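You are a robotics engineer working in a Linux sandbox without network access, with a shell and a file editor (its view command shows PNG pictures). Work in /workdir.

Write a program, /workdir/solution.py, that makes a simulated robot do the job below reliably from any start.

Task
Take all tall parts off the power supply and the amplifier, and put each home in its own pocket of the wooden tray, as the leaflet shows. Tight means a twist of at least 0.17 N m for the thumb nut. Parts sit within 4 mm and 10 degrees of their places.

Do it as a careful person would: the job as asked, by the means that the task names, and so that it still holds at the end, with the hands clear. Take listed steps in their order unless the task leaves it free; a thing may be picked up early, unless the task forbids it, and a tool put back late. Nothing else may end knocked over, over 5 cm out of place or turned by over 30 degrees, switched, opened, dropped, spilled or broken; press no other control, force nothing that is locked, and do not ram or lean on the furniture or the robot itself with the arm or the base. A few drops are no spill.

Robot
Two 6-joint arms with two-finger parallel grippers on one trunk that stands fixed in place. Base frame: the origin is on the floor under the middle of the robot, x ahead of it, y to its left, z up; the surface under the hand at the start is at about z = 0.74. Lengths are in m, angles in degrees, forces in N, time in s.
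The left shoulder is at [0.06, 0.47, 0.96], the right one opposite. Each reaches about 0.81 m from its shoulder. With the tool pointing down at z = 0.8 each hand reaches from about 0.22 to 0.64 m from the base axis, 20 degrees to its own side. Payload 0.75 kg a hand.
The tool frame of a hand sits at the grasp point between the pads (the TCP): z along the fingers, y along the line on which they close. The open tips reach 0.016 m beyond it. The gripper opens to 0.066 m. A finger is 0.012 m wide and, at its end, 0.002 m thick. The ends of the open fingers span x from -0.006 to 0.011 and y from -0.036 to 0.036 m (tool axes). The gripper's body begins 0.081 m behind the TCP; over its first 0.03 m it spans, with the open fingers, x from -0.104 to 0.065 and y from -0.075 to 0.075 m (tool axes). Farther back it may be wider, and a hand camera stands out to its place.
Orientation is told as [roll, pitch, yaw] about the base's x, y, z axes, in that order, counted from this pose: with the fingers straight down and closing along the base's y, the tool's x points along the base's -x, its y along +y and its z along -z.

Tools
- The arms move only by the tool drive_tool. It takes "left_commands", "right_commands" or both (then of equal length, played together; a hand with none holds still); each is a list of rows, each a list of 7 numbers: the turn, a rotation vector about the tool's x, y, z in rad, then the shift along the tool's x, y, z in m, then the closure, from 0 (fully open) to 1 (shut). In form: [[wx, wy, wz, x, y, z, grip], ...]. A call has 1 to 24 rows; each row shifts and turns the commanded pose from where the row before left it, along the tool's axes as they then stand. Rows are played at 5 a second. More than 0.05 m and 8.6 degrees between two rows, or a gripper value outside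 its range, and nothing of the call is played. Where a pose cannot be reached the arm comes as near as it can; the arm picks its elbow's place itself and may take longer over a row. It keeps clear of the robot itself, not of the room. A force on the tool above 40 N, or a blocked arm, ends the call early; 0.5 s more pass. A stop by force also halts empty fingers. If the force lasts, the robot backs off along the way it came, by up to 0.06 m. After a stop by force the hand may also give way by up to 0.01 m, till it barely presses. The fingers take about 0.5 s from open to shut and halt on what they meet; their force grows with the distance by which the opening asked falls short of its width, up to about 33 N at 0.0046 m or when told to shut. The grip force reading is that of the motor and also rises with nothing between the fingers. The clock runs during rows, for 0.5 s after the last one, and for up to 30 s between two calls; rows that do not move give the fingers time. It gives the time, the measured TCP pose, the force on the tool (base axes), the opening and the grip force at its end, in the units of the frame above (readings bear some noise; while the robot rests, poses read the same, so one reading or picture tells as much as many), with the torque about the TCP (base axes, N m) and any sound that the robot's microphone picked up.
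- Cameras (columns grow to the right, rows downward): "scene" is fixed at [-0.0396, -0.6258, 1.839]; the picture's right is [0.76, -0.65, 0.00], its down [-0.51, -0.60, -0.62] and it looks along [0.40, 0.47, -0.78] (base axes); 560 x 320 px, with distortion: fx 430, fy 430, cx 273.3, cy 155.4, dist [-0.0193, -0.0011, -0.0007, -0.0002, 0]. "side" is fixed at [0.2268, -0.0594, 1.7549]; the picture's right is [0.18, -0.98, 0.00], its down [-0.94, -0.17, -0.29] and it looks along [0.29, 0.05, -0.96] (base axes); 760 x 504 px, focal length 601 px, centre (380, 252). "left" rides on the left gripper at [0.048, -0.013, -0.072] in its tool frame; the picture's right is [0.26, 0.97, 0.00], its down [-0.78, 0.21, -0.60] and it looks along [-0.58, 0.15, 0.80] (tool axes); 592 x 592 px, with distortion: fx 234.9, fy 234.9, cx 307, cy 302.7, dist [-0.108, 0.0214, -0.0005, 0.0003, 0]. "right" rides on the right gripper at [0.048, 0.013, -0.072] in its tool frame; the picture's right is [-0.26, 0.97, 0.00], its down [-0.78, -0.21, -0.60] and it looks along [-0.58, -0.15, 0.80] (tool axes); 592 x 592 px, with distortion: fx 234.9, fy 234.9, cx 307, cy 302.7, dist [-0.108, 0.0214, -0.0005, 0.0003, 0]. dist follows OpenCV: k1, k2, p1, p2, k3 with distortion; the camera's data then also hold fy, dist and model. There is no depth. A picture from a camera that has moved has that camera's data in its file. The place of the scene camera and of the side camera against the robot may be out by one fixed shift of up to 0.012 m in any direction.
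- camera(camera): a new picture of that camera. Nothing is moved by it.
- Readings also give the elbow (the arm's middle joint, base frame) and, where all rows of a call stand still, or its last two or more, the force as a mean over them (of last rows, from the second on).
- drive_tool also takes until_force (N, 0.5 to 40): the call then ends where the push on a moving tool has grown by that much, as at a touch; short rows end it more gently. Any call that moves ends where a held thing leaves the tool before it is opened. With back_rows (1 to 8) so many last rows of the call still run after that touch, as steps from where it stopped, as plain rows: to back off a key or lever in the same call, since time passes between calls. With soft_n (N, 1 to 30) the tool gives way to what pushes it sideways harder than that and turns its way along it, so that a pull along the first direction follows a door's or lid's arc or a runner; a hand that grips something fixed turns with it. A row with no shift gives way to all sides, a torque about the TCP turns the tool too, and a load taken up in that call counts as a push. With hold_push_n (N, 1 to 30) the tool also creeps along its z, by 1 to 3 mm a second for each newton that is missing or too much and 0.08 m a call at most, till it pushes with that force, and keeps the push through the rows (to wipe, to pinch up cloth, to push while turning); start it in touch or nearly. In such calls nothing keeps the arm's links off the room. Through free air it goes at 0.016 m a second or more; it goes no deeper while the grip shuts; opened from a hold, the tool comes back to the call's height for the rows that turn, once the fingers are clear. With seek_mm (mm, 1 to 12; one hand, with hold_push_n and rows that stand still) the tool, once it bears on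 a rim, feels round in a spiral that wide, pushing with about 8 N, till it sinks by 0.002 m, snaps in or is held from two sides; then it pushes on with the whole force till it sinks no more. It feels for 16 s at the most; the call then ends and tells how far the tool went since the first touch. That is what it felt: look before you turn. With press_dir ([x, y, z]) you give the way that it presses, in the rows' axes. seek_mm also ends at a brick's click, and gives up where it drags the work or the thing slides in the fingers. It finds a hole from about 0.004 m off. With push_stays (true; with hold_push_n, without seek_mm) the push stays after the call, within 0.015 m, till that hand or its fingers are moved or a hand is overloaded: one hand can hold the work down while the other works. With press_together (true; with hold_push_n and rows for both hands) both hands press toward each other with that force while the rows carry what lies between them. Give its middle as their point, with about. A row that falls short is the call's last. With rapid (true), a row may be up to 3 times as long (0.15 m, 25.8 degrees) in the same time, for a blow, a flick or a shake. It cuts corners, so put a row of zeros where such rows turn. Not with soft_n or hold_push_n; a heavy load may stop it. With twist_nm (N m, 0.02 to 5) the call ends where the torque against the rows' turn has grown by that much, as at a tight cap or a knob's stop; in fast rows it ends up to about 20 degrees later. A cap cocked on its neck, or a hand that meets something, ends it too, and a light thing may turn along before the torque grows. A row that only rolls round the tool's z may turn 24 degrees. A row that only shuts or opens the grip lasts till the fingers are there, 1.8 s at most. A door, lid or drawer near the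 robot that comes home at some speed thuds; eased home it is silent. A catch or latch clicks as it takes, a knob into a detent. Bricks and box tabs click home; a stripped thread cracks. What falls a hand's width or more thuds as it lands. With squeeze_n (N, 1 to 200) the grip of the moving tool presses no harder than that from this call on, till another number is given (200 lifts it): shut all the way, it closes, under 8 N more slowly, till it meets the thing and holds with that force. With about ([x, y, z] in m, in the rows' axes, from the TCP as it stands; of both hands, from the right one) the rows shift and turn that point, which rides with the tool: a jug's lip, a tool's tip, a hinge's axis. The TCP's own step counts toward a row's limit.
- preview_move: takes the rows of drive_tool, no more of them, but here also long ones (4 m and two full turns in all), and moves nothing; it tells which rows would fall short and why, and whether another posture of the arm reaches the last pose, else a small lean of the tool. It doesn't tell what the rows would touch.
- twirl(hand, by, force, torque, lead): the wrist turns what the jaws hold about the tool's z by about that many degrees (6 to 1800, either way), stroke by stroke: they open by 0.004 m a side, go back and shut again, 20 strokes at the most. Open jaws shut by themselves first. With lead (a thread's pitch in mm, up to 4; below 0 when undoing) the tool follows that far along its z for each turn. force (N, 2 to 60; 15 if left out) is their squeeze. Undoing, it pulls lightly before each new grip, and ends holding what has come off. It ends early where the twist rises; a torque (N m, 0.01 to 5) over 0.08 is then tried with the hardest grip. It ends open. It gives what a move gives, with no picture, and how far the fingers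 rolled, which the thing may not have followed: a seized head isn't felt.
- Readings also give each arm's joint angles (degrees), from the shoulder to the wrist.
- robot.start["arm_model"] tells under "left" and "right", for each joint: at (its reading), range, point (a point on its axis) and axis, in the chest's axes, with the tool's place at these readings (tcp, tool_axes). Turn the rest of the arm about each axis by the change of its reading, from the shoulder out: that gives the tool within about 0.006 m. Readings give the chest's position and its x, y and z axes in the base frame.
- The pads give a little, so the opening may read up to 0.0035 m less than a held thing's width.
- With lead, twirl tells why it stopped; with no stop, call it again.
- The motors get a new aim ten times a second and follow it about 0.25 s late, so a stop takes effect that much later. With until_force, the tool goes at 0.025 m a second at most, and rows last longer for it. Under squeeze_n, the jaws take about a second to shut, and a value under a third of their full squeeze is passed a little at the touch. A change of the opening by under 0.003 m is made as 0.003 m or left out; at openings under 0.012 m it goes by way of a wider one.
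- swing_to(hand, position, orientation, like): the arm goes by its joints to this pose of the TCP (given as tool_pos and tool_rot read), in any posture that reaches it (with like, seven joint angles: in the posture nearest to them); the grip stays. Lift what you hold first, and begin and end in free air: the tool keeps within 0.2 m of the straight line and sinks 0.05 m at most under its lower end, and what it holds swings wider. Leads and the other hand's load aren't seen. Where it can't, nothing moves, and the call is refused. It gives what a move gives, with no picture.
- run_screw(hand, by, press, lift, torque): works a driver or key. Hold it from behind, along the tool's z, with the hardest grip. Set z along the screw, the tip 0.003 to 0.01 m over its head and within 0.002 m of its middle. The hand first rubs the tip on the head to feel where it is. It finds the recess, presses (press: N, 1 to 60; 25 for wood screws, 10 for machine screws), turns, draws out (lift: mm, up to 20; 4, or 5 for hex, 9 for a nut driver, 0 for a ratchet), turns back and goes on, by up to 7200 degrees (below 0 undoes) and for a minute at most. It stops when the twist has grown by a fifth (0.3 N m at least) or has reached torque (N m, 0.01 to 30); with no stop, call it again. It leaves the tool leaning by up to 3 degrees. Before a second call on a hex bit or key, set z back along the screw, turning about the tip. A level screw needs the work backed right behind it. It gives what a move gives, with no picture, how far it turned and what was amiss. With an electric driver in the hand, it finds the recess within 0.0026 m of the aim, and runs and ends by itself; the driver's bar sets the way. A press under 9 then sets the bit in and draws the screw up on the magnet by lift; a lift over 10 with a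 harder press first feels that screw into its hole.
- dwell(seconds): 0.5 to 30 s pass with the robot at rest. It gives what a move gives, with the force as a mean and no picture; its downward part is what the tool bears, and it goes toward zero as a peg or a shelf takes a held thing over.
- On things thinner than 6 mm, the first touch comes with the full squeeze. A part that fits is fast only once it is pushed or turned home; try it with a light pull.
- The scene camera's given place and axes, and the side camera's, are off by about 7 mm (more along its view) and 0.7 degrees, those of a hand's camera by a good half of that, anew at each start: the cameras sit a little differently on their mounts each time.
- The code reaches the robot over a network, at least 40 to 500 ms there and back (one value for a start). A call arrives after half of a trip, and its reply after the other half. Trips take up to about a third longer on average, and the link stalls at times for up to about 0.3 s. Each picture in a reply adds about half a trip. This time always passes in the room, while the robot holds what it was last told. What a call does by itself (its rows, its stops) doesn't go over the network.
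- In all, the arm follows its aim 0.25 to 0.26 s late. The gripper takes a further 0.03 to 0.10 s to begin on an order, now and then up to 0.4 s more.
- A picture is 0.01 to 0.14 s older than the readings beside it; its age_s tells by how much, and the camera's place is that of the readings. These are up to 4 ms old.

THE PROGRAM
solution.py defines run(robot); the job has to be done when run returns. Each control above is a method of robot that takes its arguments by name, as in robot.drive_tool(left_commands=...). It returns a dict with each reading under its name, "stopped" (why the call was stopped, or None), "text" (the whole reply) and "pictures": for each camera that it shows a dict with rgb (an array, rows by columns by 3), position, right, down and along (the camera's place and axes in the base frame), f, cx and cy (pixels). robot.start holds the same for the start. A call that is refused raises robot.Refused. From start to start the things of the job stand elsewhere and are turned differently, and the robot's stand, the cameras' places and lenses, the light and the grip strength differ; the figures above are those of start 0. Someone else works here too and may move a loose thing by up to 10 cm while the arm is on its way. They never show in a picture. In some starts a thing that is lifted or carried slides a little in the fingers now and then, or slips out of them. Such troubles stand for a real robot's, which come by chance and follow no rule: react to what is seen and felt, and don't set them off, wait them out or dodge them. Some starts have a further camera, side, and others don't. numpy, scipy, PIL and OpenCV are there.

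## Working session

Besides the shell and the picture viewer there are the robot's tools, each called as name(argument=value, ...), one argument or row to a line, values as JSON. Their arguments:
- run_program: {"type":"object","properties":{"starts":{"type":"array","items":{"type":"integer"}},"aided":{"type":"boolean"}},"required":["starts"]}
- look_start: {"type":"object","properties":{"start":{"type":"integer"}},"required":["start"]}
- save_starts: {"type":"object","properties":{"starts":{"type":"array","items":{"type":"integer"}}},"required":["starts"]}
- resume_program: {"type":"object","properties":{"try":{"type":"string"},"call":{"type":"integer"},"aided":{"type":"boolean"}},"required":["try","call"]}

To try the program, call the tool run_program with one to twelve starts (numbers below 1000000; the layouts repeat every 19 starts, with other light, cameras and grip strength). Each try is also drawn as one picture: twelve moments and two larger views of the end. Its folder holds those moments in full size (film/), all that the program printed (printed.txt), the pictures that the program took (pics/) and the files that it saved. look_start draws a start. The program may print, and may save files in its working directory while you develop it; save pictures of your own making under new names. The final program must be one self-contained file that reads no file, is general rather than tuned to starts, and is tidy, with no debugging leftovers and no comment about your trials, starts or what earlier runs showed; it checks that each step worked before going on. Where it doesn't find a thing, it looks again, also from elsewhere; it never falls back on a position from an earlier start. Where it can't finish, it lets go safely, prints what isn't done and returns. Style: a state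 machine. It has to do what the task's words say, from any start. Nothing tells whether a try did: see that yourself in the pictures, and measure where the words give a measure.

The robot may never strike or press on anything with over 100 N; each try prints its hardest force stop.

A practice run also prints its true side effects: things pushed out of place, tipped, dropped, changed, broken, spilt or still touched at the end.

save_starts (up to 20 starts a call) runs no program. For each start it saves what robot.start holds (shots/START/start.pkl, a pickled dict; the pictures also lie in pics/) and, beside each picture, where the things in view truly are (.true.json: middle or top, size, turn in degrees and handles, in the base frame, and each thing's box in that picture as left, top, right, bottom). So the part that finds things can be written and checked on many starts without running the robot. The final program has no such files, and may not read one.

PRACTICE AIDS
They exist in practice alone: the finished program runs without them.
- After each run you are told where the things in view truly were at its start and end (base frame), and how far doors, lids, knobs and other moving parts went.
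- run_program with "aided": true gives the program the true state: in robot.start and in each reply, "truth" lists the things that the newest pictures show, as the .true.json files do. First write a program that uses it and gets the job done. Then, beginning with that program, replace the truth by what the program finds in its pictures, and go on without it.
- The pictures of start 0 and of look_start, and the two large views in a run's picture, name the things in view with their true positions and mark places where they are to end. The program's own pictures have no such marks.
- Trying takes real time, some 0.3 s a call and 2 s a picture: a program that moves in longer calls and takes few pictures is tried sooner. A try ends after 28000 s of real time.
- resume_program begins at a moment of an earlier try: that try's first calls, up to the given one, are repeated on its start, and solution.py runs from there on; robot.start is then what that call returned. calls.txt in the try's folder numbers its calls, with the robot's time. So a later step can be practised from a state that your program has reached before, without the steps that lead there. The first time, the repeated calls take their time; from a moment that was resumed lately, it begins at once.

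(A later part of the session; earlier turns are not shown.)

View /workdir/v/rv.png

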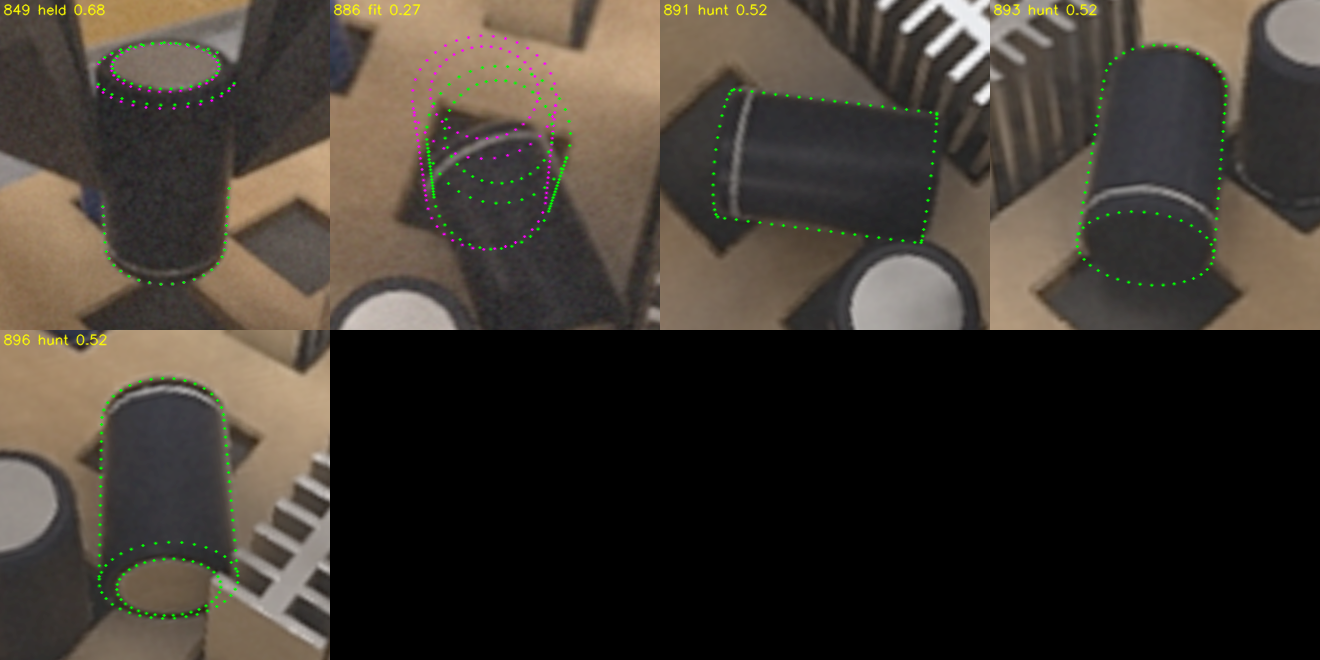

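```bash
cd /workdir; ls; wc -l src/*; cat build.py; cat src/a_geometry.py src/b_models.py
```

```text
__pycache__
armfit.py
ba_arm.py
ba_board.py
ba_finger.py
ba_tray.py
board.pkl
build.py
cal0.pkl
cal0.py
cal1.pkl
cases
close.pkl
dev.py
e.py
ed.py
fit0.pkl
fit0.py
fitshape.py
fric.py
geo.py
lag.pkl
lg.sh
lib.py
mk_views.py
pics
plot.py
runs
rv.py
shots
show.py
solution.py
src
src_012
src_016
src_020
start0
t.py
t2.py
t_cal.py
t_clue.py
t_cred.py
t_find.py
t_lag.py
t_long.py
t_nov.py
t_nut.py
t_nut2.py
t_paint.py
t_plan.py
t_refit.py
t_shape.py
t_shape2.py
t_sup.py
t_tau.py
t_tau2.py
t_tint.py
t_v.py
tau.pkl
trace.py
tray.pkl
v
views.pkl
x1.py
x2.py
x3.py
x4.py
x5.py
x6.py
xcover.py
xdev.py
xdrop.py
xlib.py
   214 src/a_geometry.py
   449 src/b_models.py
   433 src/c_vision.py
   162 src/d_arm.py
   182 src/e_bench.py
   187 src/f_plan.py
   345 src/g_work.py
   345 src/h_states.py
  2317 total
import glob,sys
def text(): return ''.join(open(f).read() for f in sorted(glob.glob('/workdir/src/*.py')))
if __name__=='__main__':
    s=text(); open('/workdir/lib.py','w').write(s)
    a=sys.argv[1:]
    if a:
        if a[0]!='final':
            s+='\n\n'+open('/workdir/xdev.py').read()
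            if a[0]!='dev': s=s.replace('RESUME=None','RESUME=(%r,%s)'%(a[0],a[1]))
            for f in a:
                if f.endswith('.py'): s+='\n\n'+open(f).read()
        open('/workdir/solution.py','w').write(s)
"""Strips the power supply and the amplifier and sorts their tall parts into the tray.

The arms' readings are some millimetres and degrees off, so the program first calibrates
each arm against what its camera sees (fingers, tray, boards) and then works in that
corrected frame.  Every part is carried by a planned grasp, directly or by way of a
put-down that both hands reach, and is looked at before and after each step.
Lengths are in metres unless a table says millimetres; poses are 4 x 4 matrices.
"""
import enum
import functools
import itertools
import math
from dataclasses import dataclass

import cv2
import numpy as np
from scipy.spatial import ConvexHull
from scipy.spatial.transform import Rotation

MM = 0.001
DEG = math.pi / 180
UP = np.array([0.0, 0.0, 1.0])


# ---------------------------------------------------------------- geometry

def rot_x(a):
    c, s = math.cos(a), math.sin(a)
    return np.array([[1, 0, 0], [0, c, -s], [0, s, c]])


def rot_y(a):
    c, s = math.cos(a), math.sin(a)
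    return np.array([[c, 0, s], [0, 1, 0], [-s, 0, c]])


def rot_z(a):
    c, s = math.cos(a), math.sin(a)
    return np.array([[c, -s, 0], [s, c, 0], [0, 0, 1]])


def rot_of(vector):
    return cv2.Rodrigues(np.asarray(vector, float))[0]


def rotvec_of(R):
    return Rotation.from_matrix(R).as_rotvec()


def pose(R=None, p=(0, 0, 0)):
    T = np.eye(4)
    if R is not None:
        T[:3, :3] = R
    T[:3, 3] = p
    return T


def flat_pose(x, y, z, yaw):
    return pose(rot_z(yaw), (x, y, z))


def inv(T):
    return pose(T[:3, :3].T, -T[:3, :3].T @ T[:3, 3])


def apply(T, points):
    return points @ T[:3, :3].T + T[:3, 3]


def shifted(T, by):
    return pose(T[:3, :3], T[:3, 3] + by)


def raised(T, height):
    return shifted(T, UP * height)


def step_of(twist):
    """The small pose given by three shifts and a rotation vector."""
    return pose(rot_of(twist[3:]), twist[:3])


def twist_of(T):
    return np.r_[T[:3, 3], rotvec_of(T[:3, :3])]


def adjoint(T):
    """Carries a twist from T's own frame into the frame that T is given in."""
    R = T[:3, :3]
    return np.block([[R, np.cross(T[:3, 3], R.T).T], [np.zeros((3, 3)), R]])


def between(A, B, share):
    turn = rotvec_of(B[:3, :3] @ A[:3, :3].T)
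    return pose(rot_of(turn * share) @ A[:3, :3], A[:3, 3] + (B[:3, 3] - A[:3, 3]) * share)


def gap_between(A, B):
    """Distance and angle between two poses."""
    cosine = (np.sum(A[:3, :3] * B[:3, :3]) - 1) / 2
    return np.linalg.norm(A[:3, 3] - B[:3, 3]), math.acos(min(1.0, max(-1.0, cosine)))


def yaw_of(T):
    return math.atan2(T[1, 0], T[0, 0])


def tilt_of(T):
    return math.acos(min(1.0, max(-1.0, T[2, 2])))


def wrapped(angle, period=2 * math.pi):
    return (angle + period / 2) % period - period / 2


def unit(v):
    return v / (np.linalg.norm(v, axis=-1, keepdims=True) + 1e-12)


FINGERS_DOWN = np.diag([-1.0, 1.0, -1.0])


def tool_rotation(yaw, lean):
    """Fingers down, their tips leaning toward the heading yaw; they close level."""
    return rot_z(yaw) @ rot_y(-lean) @ FINGERS_DOWN


class Convex:
    """A convex body, for hiding edges and for keeping clear of things."""

    def __init__(self, points):
        hull = ConvexHull(points)
        self.corners = np.asarray(points, float)[hull.vertices]
        planes = hull.equations[np.unique(hull.equations.round(5), axis=0, return_index=True)[1]]
        self.normals, self.offsets = planes[:, :3], planes[:, 3]

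    def distance(self, points):
        """A lower bound of each point's distance; below zero inside."""
        return (points @ self.normals.T + self.offsets).max(-1)

    def hides(self, eye, points, margin):
        """Which points have this body, grown by the margin, between them and the eye."""
        at_eye = self.normals @ eye + self.offsets - margin
        rate = (points - eye) @ self.normals.T
        rate[np.abs(rate) < 1e-12] = 1e-12
        crossing = -at_eye / rate
        enter = np.where(rate < 0, crossing, 0).max(1)
        leave = np.where(rate > 0, crossing, 1).min(1)
        return enter < leave


# ---------------------------------------------------------------- arm kinematics

HANDS = ("left", "right")
SIDE = {"left": 1, "right": -1}
OTHER = {"left": "right", "right": "left"}
UPPER_ARM = np.array([0.05955, 0.0, 0.3])
FOREARM = 0.3
HAND_LENGTH = 0.1998
FULL_GAP = 0.066


def arm_frames(q):
    """Elbow, wrist and the rotations of forearm, wrist and tool, seen from the shoulder."""
    upper = rot_z(q[0]) @ rot_y(q[1])
    fore = upper @ rot_y(q[2])
    rolled = fore @ rot_z(q[3])
    elbow = upper @ UPPER_ARM
    return elbow, elbow + fore[:, 2] * FOREARM, fore, rolled, rolled @ rot_y(q[4]) @ rot_z(q[5])


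def forward(q):
    _, wrist, _, _, R = arm_frames(q)
    return pose(R, wrist + R[:, 2] * HAND_LENGTH)


def backward(T):
    """Joint angles (waist, shoulder, elbow, roll, pitch, spin) with the elbow up, for one pose or many."""
    wx, wy, wz = np.moveaxis(T[..., :3, 3] - T[..., :3, 2] * HAND_LENGTH, -1, 0)
    upper, crook = np.linalg.norm(UPPER_ARM), math.atan2(UPPER_ARM[0], UPPER_ARM[2])
    bend = np.arccos(np.clip((wx ** 2 + wy ** 2 + wz ** 2 - upper ** 2 - FOREARM ** 2) / (2 * upper * FOREARM),
                             -1, 0.998))
    slope = np.arctan2(np.hypot(wx, wy), wz) - np.arctan2(FOREARM * np.sin(bend), upper + FOREARM * np.cos(bend))
    waist = np.arctan2(wy, wx)
    rx, ry, rz = np.moveaxis(T[..., :3, :3], (-2, -1), (0, 1))
    outward, y = np.cos(waist) * rx + np.sin(waist) * ry, np.cos(waist) * ry - np.sin(waist) * rx
    c, s = np.cos(slope + bend), np.sin(slope + bend)
    x, z = c * outward - s * rz, s * outward + c * rz
    return np.stack([waist, slope - crook, bend + crook, np.arctan2(y[2], x[2]),
                     np.arccos(np.clip(z[2], -1, 1)), np.arctan2(z[1], -z[0])], -1)


def gravity_torques(q):
    """About what the arm's own weight puts on each joint, in N m."""
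    elbow, wrist, fore, rolled, R = arm_frames(q)
    hand = 0.8 * (R[:, 2] * 0.09 - R[:, 0] * 0.015)
    beyond_elbow = hand + 1.15 * (wrist - elbow)
    beyond_shoulder = beyond_elbow + 2.06 * elbow

    def about(moment, axis):
        return 9.81 * (moment[0] * axis[1] - moment[1] * axis[0])

    return np.array([0, about(beyond_shoulder, fore[:, 1]), about(beyond_elbow, fore[:, 1]),
                     about(hand, fore[:, 2]), about(hand, rolled[:, 1]), 0])


def camera_mount(hand):
    """Where the hand's camera is meant to sit in the tool frame."""
    s = SIDE[hand]
    along = unit(np.array([-0.576, 0.153 * s, 0.803]))
    right = unit(np.array([along[1], -along[0], 0]))
    return pose(np.c_[right, np.cross(along, right), along], (0.048, -0.013 * s, -0.072))


# ---------------------------------------------------------------- shapes of things

@dataclass
class Edges:
    """Sample points on edges.  sense is +1 where the side that 'out' points to is the
    lighter one, -1 where it is the darker one and 0 where that isn't known."""
    at: np.ndarray
    along: np.ndarray
    out: np.ndarray
    sense: np.ndarray

    def __len__(self):
        return len(self.at)

    def __getitem__(self, which):
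        return Edges(self.at[which], self.along[which], self.out[which], self.sense[which])


def joined(edges):
    return Edges(*(np.concatenate([getattr(e, name) for e in edges])
                   for name in ("at", "along", "out", "sense")))


def line_edge(a, b, out, sense, step):
    """Ends and step in millimetres, as in all the shapes below."""
    a, b = np.array(a, float), np.array(b, float)
    n = max(1, round(np.linalg.norm(b - a) / step))
    share = (np.arange(n)[:, None] + 0.5) / n
    return Edges((a + (b - a) * share) * MM, np.tile(unit(b - a), (n, 1)),
                 np.tile(unit(np.array(out, float)), (n, 1)), np.full(n, sense))


def rectangle_edge(x, y, width, depth, z, sense, step):
    corners = [(x + a * width / 2, y + b * depth / 2, z) for a, b in ((1, -1), (1, 1), (-1, 1), (-1, -1))]
    outs = ((1, 0, 0), (0, 1, 0), (-1, 0, 0), (0, -1, 0))
    return joined([line_edge(corners[i], corners[(i + 1) % 4], outs[i], sense, step) for i in range(4)])


def radials(n):
    angle = (np.arange(n) + 0.5) * 2 * math.pi / n
    return np.c_[np.cos(angle), np.sin(angle), np.zeros(n)]


def circle_edge(x, y, radius, z, sense, step):
    out = radials(max(8, round(2 * math.pi * radius / step)))
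    return Edges((out * radius + (x, y, z)) * MM, np.cross(UP, out), out, np.full(len(out), sense))


def box_corners(xs, ys, zs):
    return np.array(list(itertools.product(xs, ys, zs)), float) * MM


class Box:
    """A combed box has fins, so that its edges along y don't show."""

    def __init__(self, width, depth, low, high, x=0, y=0, combed=False):
        self.ways = (0, 2) if combed else (0, 1, 2)
        self.middle = np.array([x, y, (low + high) / 2])
        self.half = np.array([width, depth, high - low]) / 2
        self.body = Convex(box_corners(*np.c_[self.middle - self.half, self.middle + self.half]))

    def edges(self, eye, step):
        found, axes = [], np.eye(3)
        for k, a, b in itertools.product(self.ways, (1, -1), (1, -1)):
            u, v, w = axes[(k + 1) % 3] * a, axes[(k + 2) % 3] * b, axes[k] * self.half
            middle = self.middle + (u + v) * self.half
            if max((eye / MM - middle) @ u, (eye / MM - middle) @ v) > 0:
                found.append(line_edge(middle - w, middle + w, u + v, 0, step))
        return found


class Cylinder:
    def __init__(self, radius, low, high, x=0, y=0):
        self.radius, self.low, self.high, self.axis = radius, low, high, np.array([x, y, 0])
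        ring = radials(16) * radius + self.axis
        self.body = Convex(np.r_[ring + UP * low, ring + UP * high] * MM)

    def edges(self, eye, step):
        found = []
        for z, face in ((self.low, -1), (self.high, 1)):
            rim = circle_edge(*self.axis[:2], self.radius, z, 0, step)
            found.append(rim[(((eye - rim.at) * rim.out).sum(1) > 0) | ((eye[2] / MM - z) * face > 0)])
        x, y, _ = eye / MM - self.axis
        if math.hypot(x, y) > self.radius:
            for s in (1, -1):
                out = rot_z(math.atan2(y, x) + s * math.acos(self.radius / math.hypot(x, y)))[:, 0]
                foot = self.axis + out * self.radius
                found.append(line_edge(foot + UP * self.low, foot + UP * self.high, out, 0, step))
        return found


class Ring:
    """A torus that lies flat; its tube is oval."""

    def __init__(self, outer, inner, height):
        self.radius, self.tube = (outer + inner) / 2, (outer - inner) / 2
        self.middle, self.stretch = UP * height / 2, np.array([1, 1, height / 2 / self.tube])
        self.body = Convex(np.concatenate([
            radials(16) * (self.radius + self.tube * math.cos(a)) + self.middle * (1 + math.sin(a))
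            for a in np.array([-90, -45, 0, 45, 90]) * DEG]) * MM)

    def edges(self, eye, step):
        found, eye_rounded = [], (eye / MM - self.middle) / self.stretch
        for side in (1, -1) if abs(unit(eye / MM - self.middle)[2]) > 0.75 else (1,):
            radial = radials(round(2 * math.pi * (self.radius + side * self.tube) / step))
            a, b = radial @ eye_rounded - self.radius, eye_rounded[2]
            angle = np.arctan2(b, a) - side * np.sign(b) * np.arccos(np.minimum(1, self.tube / np.hypot(a, b)))
            out = radial * np.cos(angle)[:, None] + UP * np.sin(angle)[:, None]
            at, out = (radial * self.radius + out * self.tube) * self.stretch + self.middle, unit(out / self.stretch)
            found.append(Edges(at * MM, unit(np.cross(out, eye / MM - at)), out, np.zeros(len(at), int)))
        return found


EDGE_STEP = 2.0
SIDE_COS = 0.6


class Shape:
    """A rigid thing: solids, and marks that are seen on them from above, from below and from either side in x."""

    def __init__(self, solids=(), above=(), below=(), beside=((), ())):
        self.solids = solids
        faces = (above, UP, 0), (below, -UP, 0), (beside[0], (1, 0, 0), SIDE_COS), (beside[1], (-1, 0, 0), SIDE_COS)
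        self.marks = [(joined(marks), normal, least) for marks, normal, least in faces if marks]
        self.bodies = [solid.body for solid in solids]

    def edges(self, eye):
        found = [marks[unit(eye - marks.at) @ normal > least] for marks, normal, least in self.marks]
        for solid in self.solids:
            own = joined(solid.edges(eye, EDGE_STEP))
            for body in self.bodies:
                if body is not solid.body:
                    own = own[~body.hides(eye, own.at, -0.2 * MM)]
            found.append(own)
        return joined(found)


class Outline:
    """Edges that look the same from everywhere."""

    def __init__(self, edges):
        self.lines = joined(edges)

    def edges(self, eye):
        return self.lines


def finger_shape(gap):
    """The outline of both fingers in the tool frame."""
    lines = (((8.09, 2.74, 14), (13.93, 15.08, -15), (1, 1, 0)),
             ((-2.97, 0.23, 12), (-25.19, 6.4, -48), (-1, -1, 0)),
             ((6, -0.07, 15.1), (-1.5, -0.07, 15.1), (0, -1, 1)))
    half = np.array([0, gap / MM / 2, 0])
    return Outline([line_edge((a + half) * flip, (b + half) * flip, out * flip, 1, 2.0)
                    for a, b, out in lines for flip in np.array([(1, 1, 1), (1, -1, 1)])])


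# A finger in slices from its tip back: z, the span in x, the span in y beyond the half gap.
FINGER_SLICES = ((15.6, (-2, 8), (0, 2.4)), (-15, (-13, 14), (3, 15.1)), (-40, (-22.5, 21), (5.5, 26)),
                 (-52, (-26, 27.5), (6.5, 26)), (-81, (-25, 22), (7, 26)))
FINGER_BODIES = {s: [Convex(np.concatenate([box_corners(xs, np.array(ys) * s, [z]) for z, xs, ys in pair]))
                     for pair in (FINGER_SLICES[:3], FINGER_SLICES[2:])] for s in (1, -1)}
FINGER_TIP = np.array([3, 0, 15.6]) * MM

TABLE_Z = 0.74
TRAY_SIZE = (440, 160, 12)
TRAY_Z = TABLE_Z + TRAY_SIZE[2] * MM
POCKET_DEPTH = 6 * MM
BOARD_Z = TABLE_Z + 6.6 * MM

# Pockets in the tray's frame (x along it from the copper end, y away from the labels).
POCKETS = {
    "transformer": [(-186, 35.5, 44, 37)],
    "choke": [(-132, 35.6, 33, 27), (-84, 35.6, 33, 27)],
    "wide coil": [(-186, -26.3, 49.2, 49.2)],
    "narrow coil": [(-132, -26.2, 37.3, 37.3), (-84, -26.2, 37.3, 37.3)],
    "cover": [(-20, 43.8, 57, 51)],
    "nut": [(-20, -6.1, 18, 18), (-20, -43, 18, 18)],
    "brace": [(39, 8, 21, 123)],
    "long block": [(80, 8, 21, 59), (118, 8, 21, 59)],
    "fat capacitor": [(158, 44, 25, 25), (158, 3, 25, 25)],
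    "short block": [(158, -40, 19, 23)],
    "slim capacitor": [(196, 30, 16, 16), (196, -14, 16, 16)],
}
ALL_POCKETS = [pocket for pockets in POCKETS.values() for pocket in pockets]


class TrayTop:
    """Hides what lies behind a pocket's rim."""

    @staticmethod
    def hides(eye, points, margin):
        crossing = (points + (eye - points) * points[:, 2:] / (points[:, 2:] - eye[2]))[:, :2] / MM
        pockets = np.array(ALL_POCKETS)
        through = (np.abs(crossing[:, None] - pockets[:, :2]) < pockets[:, 2:] / 2).all(2).any(1)
        sunk = (points[:, 2] < -margin) & (points[:, 2] > TABLE_Z - TRAY_Z - 2 * MM)
        return sunk & ~through & (np.abs(crossing) < np.array(TRAY_SIZE[:2]) / 2).all(1)


# The flat chips of each board, which serve as landmarks.
CHIPS = {
    "supply": [(6.7, 75.2, 25.7, 26.4), (-21.5, 75.4, 13.3, 6.9), (53.7, 39.5, 10.1, 5.2), (8.5, 7.7, 13.6, 6.5),
               (35.5, -30.6, 13.5, 4.4), (61.7, -50.2, 12.1, 4.7), (-26.7, -68.1, 16.3, 6.0),
               (17.8, -67.3, 18.7, 18.7), (15.5, -88.7, 13.7, 5.8)],
    "amplifier": [(-27.0, 60.5, 16.3, 8.1), (30.3, 65.4, 15.3, 6.9), (-26.5, 37.2, 22.1, 22.5), (7.2, 43.5, 17.3, 6.9),
                  (43.4, 11.9, 15.5, 7.0), (-26.8, -6.4, 8.9, 5.6), (14.4, -7.3, 10.0, 5.3),
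                  (-27.1, -40.8, 12.6, 4.5), (-9.6, -79.0, 24.2, 24.1)],
}
BOARD_SIZE = (163, 203)
BOARD_OF = {"left": "supply", "right": "amplifier"}


def board_shape(name):
    chips = [rectangle_edge(*chip, 1.2, 1, 2.5) for chip in CHIPS[name]]
    pads = [circle_edge(70.3 * a, 90 * b, 3.4, 0, -1, 2) for a in (1, -1) for b in (1, -1)]
    return Shape(above=chips + pads)


LANDMARKS = {
    "tray": Shape(above=[rectangle_edge(*pocket, 0, 1, 4.5) for pocket in ALL_POCKETS]),
    "supply": board_shape("supply"),
    "amplifier": board_shape("amplifier"),
}
LANDMARK_Z = {"tray": TRAY_Z, "supply": BOARD_Z, "amplifier": BOARD_Z}
SLABS = [("tray", Box(*TRAY_SIZE[:2], -TRAY_SIZE[2], 0).body)] + [
    (board, Box(*size, -6.6, 1).body) for board in CHIPS for size in (BOARD_SIZE, (24, 248))]


def cooling_block(width, length, height, fins):
    fin, spine = 1.9, 2.0
    pitch = (length - fin) / (fins - 1)

    def comb(z):
        for k, s in itertools.product(range(fins - 1), (1, -1)):
            a, b = k * pitch + fin - length / 2, (k + 1) * pitch - length / 2
            yield line_edge((s * spine, a, z), (s * width / 2, a, z), (0, 1, 0), -1, 3.5)
            yield line_edge((s * spine, b, z), (s * width / 2, b, z), (0, -1, 0), -1, 3.5)
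            yield line_edge((s * spine, a, z), (s * spine, b, z), (s, 0, 0), -1, 2.5)

    def tips(x):
        for k in range(fins - 1):
            a, b = k * pitch + fin - length / 2, (k + 1) * pitch - length / 2
            yield line_edge((x, a, 0), (x, a, height), (0, 1, 0), -1, 5)
            yield line_edge((x, b, 0), (x, b, height), (0, -1, 0), -1, 5)

    return Shape([Box(width, length, 0, height, combed=True)], list(comb(height)), list(comb(0)),
                 (list(tips(width / 2)), list(tips(-width / 2))))


def capacitor(radius, height, vent):
    return Shape([Cylinder(radius, 0.6, height - 0.9)], [circle_edge(0, 0, vent, height + 0.2, -1, 1.5)])


@dataclass
class Paint:
    """Points on one surface of a part, the ways they face and their colours."""
    points: np.ndarray
    normals: np.ndarray
    colours: np.ndarray


def leads(width, depth, z):
    """The top of a bobbin: red leads at +y, a blue and a yellow one at -y, cream round them."""
    runs = (((-0.33, 0.4), (-0.1, 0.325), 1.3, (150, 50, 45)), ((0.2, 0.33), (0.34, 0.395), 1.3, (150, 50, 45)),
            ((-0.34, -0.37), (-0.19, -0.31), 1.3, (60, 70, 110)), ((0.04, -0.3), (0.32, -0.37), 1.3, (200, 170, 70)),
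            ((-0.15, 0.45), (0.15, 0.45), 0, (190, 180, 150)), ((-0.2, -0.44), (0.2, -0.44), 0, (190, 180, 150)))
    points = [(x * width, y * depth, z + rise) for a, b, rise, _ in runs for x, y in np.linspace(a, b, 4)]
    return (Paint(np.array(points) * MM, np.tile(UP, (len(points), 1)), np.repeat([run[3] for run in runs], 4, 0)),)


def sleeve(radius, height, colour):
    """A capacitor's sleeve leaves its metal top bare and has a light band near the foot."""
    ring, metal = radials(16), (150, 150, 150)
    top = np.concatenate([ring * radius * share + UP * height for share in (0.45, 0.87)])
    band = np.concatenate([ring * radius + UP * z for z in (BAND - 0.3, BAND + 0.3, BAND - 1.6, BAND + 2)])
    return (Paint(top * MM, np.tile(UP, (32, 1)), np.repeat([metal, colour], 16, 0)),
            Paint(band * MM, np.tile(ring, (4, 1)), np.repeat([metal, colour], 32, 0)))


BAND = 3.2
@dataclass(eq=False)
class Kind:
    """A sort of part and the leaflet's step that it belongs to.

    Each grip is (heading of the tool, width, height of the pinch), in degrees and millimetres, the best first.
    symmetry counts the turns about its axis that leave it the same, 0 if it is round.  A reversible part
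    is the same upside down.  Where only colours tell its sides apart, paint holds these.
    clarity is the share of its edges that a picture usually shows, and tints are the ends of the range
    of its hue, against the table's.
    """
    name: str
    step: int
    shape: Shape
    grips: tuple
    symmetry: int
    clarity: float
    tints: tuple
    reversible: bool = False
    paint: tuple = ()

    def corners(self):
        return Convex(np.concatenate([body.corners for body in self.shape.bodies])).corners

    def cloud(self):
        """Points all over it."""
        points = []
        for body in self.shape.bodies:
            grid = np.array(list(itertools.product(*(np.linspace(a, b, 2 + int((b - a) / 0.009))
                                                     for a, b in zip(body.corners.min(0), body.corners.max(0))))))
            points += [body.corners, grid[body.distance(grid) < 1e-6]]
        return np.unique(np.concatenate(points).round(5), axis=0)

    def middle(self):
        return UP * self.corners[:, 2].max() / 2

    def radius(self):
        return np.linalg.norm(self.corners - self.middle, axis=1).max()

    def turns(self):
        count = self.symmetry or 24
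        return np.array([pose(rot_z(2 * math.pi * k / count)) for k in range(count)])

    def clearness(self, fit):
        """How well a fit's edges show: about 1 for the part itself."""
        return fit.support / self.clarity if fit.count >= 25 else 0.0

    def turned(self, T, R):
        """The pose turned about the part's middle and the base's axes."""
        return pose(R @ T[:3, :3], apply(T, self.middle) - R @ T[:3, :3] @ self.middle)

    def apart(self, A, B):
        """The distance between the middles of two poses, and the least angle that its symmetry leaves."""
        cosine = A[:3, 2] @ B[:3, 2]
        if self.symmetry:
            cosine = (np.sum(A[:3, :3] @ self.turns[:, :3, :3] * B[:3, :3], (1, 2)).max() - 1) / 2
        return np.linalg.norm(apply(A, self.middle) - apply(B, self.middle)), math.acos(np.clip(cosine, -1, 1))

    def sides(self, by_outline=False):
        """The rotations in which it rests on a level floor, each with its symmetry about the vertical."""
        quarter = math.pi / 2
        wound = by_outline and self.symmetry == 1
        symmetry = 2 if wound else self.symmetry
        sides = [(np.eye(3), symmetry)]
        if not self.reversible and not wound:
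            sides += [(rot_y(math.pi), symmetry)]
        if not self.reversible or by_outline:
            tipped = [rot_y(quarter), rot_x(quarter), rot_y(-quarter), rot_x(-quarter)][:(1, 4, 2)[symmetry]]
            sides += [(R, 2 if self.reversible or wound else 1) for R in tipped]
        return sides

    def attitudes(self, step, sides):
        """Poses in which it rests on one of these sides, with its middle over the origin."""
        found = []
        for side, symmetry in sides:
            for yaw in np.arange(0, 2 * math.pi / symmetry - 1e-6, step) if symmetry else [0]:
                R = rot_z(yaw) @ side
                found.append(pose(R, -np.r_[(R @ self.middle)[:2], (self.corners @ R[2]).min()]))
        return np.array(found)

    def levelled(self, T):
        """The pose turned onto the nearest side."""
        if self.symmetry:
            k = np.abs(T[2, :3]).argmax()
            up = T[:3, k] * np.sign(T[2, k])
        else:
            up = T[:3, 2] * np.sign(T[2, 2]) if abs(T[2, 2]) > 0.7 else unit(UP - T[:3, 2] * T[2, 2])
        return self.turned(T, rot_of(unit(np.cross(up, UP)) * math.acos(min(1.0, up[2]))))


GREY, BRASS, STEEL = ((-0.05, -0.06), (0.05, 0.1)), ((0.13, 0.38), (0.2, 0.55)), ((-0.12, -0.2), (-0.24, -0.38))
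COPPER, WOUND, BLUE = ((0.3, 0.36), (0.4, 0.55)), ((0, 0), (0.3, 0.4)), ((-0.08, -0.27), (-0.5, -0.95))

# Within each step the low parts come first, since tall neighbours get in the hand's way.
KINDS = {kind.name: kind for kind in (
    Kind("nut", 2, Shape([Cylinder(7.5, 0, 8.6), Cylinder(12.4, 8.6, 17.5)], [circle_edge(0, 0, 3.2, 17.5, 1, 1.5)],
                         [circle_edge(0, 0, 3.2, 0, 1, 1.5)]),
         ((0, 25, 13), (0, 25, 10)), 0, 0.6, BRASS),
    Kind("brace", 2, Shape([Box(18, 120, 0, 8)], [circle_edge(0, y, 3.6, 8, 0, 1.5) for y in (49.7, -49.7)]),
         ((90, 18, 6.5), (90, 18, 8)), 2, 0.6, STEEL, reversible=True),
    Kind("cover", 2, Shape([Box(53, 47, 0, 43.4)], [rectangle_edge(x, y, 2.4, 12, 43.4, 1, 2.8)
                                                    for x in (-21, -14, 14, 21) for y in (-12, 12)]),
         ((0, 48, 30), (90, 54, 30)), 2, 0.55, GREY),
    Kind("narrow coil", 3, Shape([Ring(16, 3.6, 13.9)]), ((0, 33, 8),), 0, 0.45, COPPER, reversible=True),
    Kind("wide coil", 3, Shape([Ring(21.9, 5.3, 18)]), ((0, 45, 9.5),), 0, 0.45, COPPER, reversible=True),
    Kind("choke", 3, Shape([Box(29.9, 11.6, 0, 25.9), Box(21, 24.2, 4, 22.6)]), ((90, 30, 16), (0, 24, 16)),
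         1, 0.6, WOUND, paint=leads(21, 24.2, 22.6)),
    Kind("transformer", 3, Shape([Box(40.8, 16.2, 0, 34.1), Box(28.6, 34.1, 4.5, 29.5)]), ((90, 41, 21), (0, 34, 21)),
         1, 0.6, WOUND, paint=leads(28.6, 34.1, 29.5)),
    Kind("short block", 4, cooling_block(16, 20.2, 24, 4), ((90, 16, 16), (0, 20, 16)), 2, 0.6, GREY, reversible=True),
    Kind("slim capacitor", 4, capacitor(6.5, 25, 4.9), ((0, 13, 17),), 0, 0.6, BLUE,
         paint=sleeve(6.5, 24.6, (55, 90, 165))),
    Kind("long block", 4, cooling_block(18, 56.4, 34.1, 11), ((90, 18, 24), (0, 56, 24)), 2, 0.6, GREY, reversible=True),
    Kind("fat capacitor", 4, capacitor(11, 36, 8.2), ((0, 22, 25),), 0, 0.6, GREY,
         paint=sleeve(11, 35.6, (45, 45, 48))),
)}

# What has to come off the supply before a part is free.
HELD_BY = {"brace": "nut", "transformer": "brace"}
STUD_TOP = 57
STUDS = [Cylinder(radius, 0, top, -38, y).body for radius, top in ((5.5, 42.4), (3, STUD_TOP)) for y in (50, -50)]

# Where the parts sit on their boards: kind, x, y and the height of the foot.
SEATS = {
    "supply": [("nut", -38, 50, 50.4), ("nut", -38, -50, 50.4), ("brace", -38, 0, 42.4), ("wide coil", 45, 0, 0),
               ("choke", 45, 68, 0), ("choke", 45, -68, 0), ("transformer", -38, 0, 0)],
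    "amplifier": [("narrow coil", -54, -68, 0), ("narrow coil", 54, -68, 0), ("slim capacitor", -54, -11, 0),
                  ("slim capacitor", 54, -11, 0), ("fat capacitor", 0, 16, 0), ("fat capacitor", 0, 70, 0),
                  ("short block", 0, -45, 0), ("long block", -54, 56, 0), ("long block", 54, 56, 0)],
}

# The leaflet leans back from its lower edge, which runs along y.
LEAFLET_CORNERS = [(0, -210, 6), (0, 210, 6), (148.5, 210, 266), (148.5, -210, 266)]
LEAFLET = Outline([line_edge(LEAFLET_CORNERS[i], LEAFLET_CORNERS[(i + 1) % 4], out, -1, 8)
                   for i, out in enumerate(((-0.5, 0, -1), (0, 1, 0), (0.5, 0, 1), (0, -1, 0)))])
LEAFLET_BODY = Convex(np.r_[np.array(LEAFLET_CORNERS) * MM, box_corners((0, 170), (-210, 210), [0])])


def outline_points(xs, ys, z, step):
    return rectangle_edge(np.mean(xs), np.mean(ys), xs[1] - xs[0], ys[1] - ys[0], z, 0, step).at


def finger_points():
    """Points on the finger on the +y side, with y counted from the half gap."""
    slices = np.array([(z, *xs, *ys) for z, xs, ys in FINGER_SLICES[::-1]])
    points = []
    for z in (15.6, 12, 8, 3, -3, -9, -15, -23, -32, -42, -52, -66):
        x0, x1, y0, y1 = (np.interp(z, slices[:, 0], slices[:, k]) for k in (1, 2, 3, 4))
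        points += [(x, y1, z) for x in np.linspace(x0, x1, 3 if z > -20 else 5)] + [(x0, y0, z), (x1, y0, z)]
    return np.array(points) * MM


FINGER_POINTS = finger_points()
BODY_POINTS = np.concatenate(
    [outline_points((-37, 37), (-75, 75), z, 12) for z in (-81, -111)]
    + [outline_points((-104, -45), (-25, 25), z, 12) for z in (-81, -125)]
    + [outline_points((40, 66), (-25, 25), z, 10) for z in (-68, -90)]
    + [outline_points((-45, 45), (-45, 45), z, 25) for z in (-160, -230)])


def both_fingers(gap):
    points = FINGER_POINTS + (0, gap / 2, 0)
    return np.r_[points, points * (1, -1, 1)]
```

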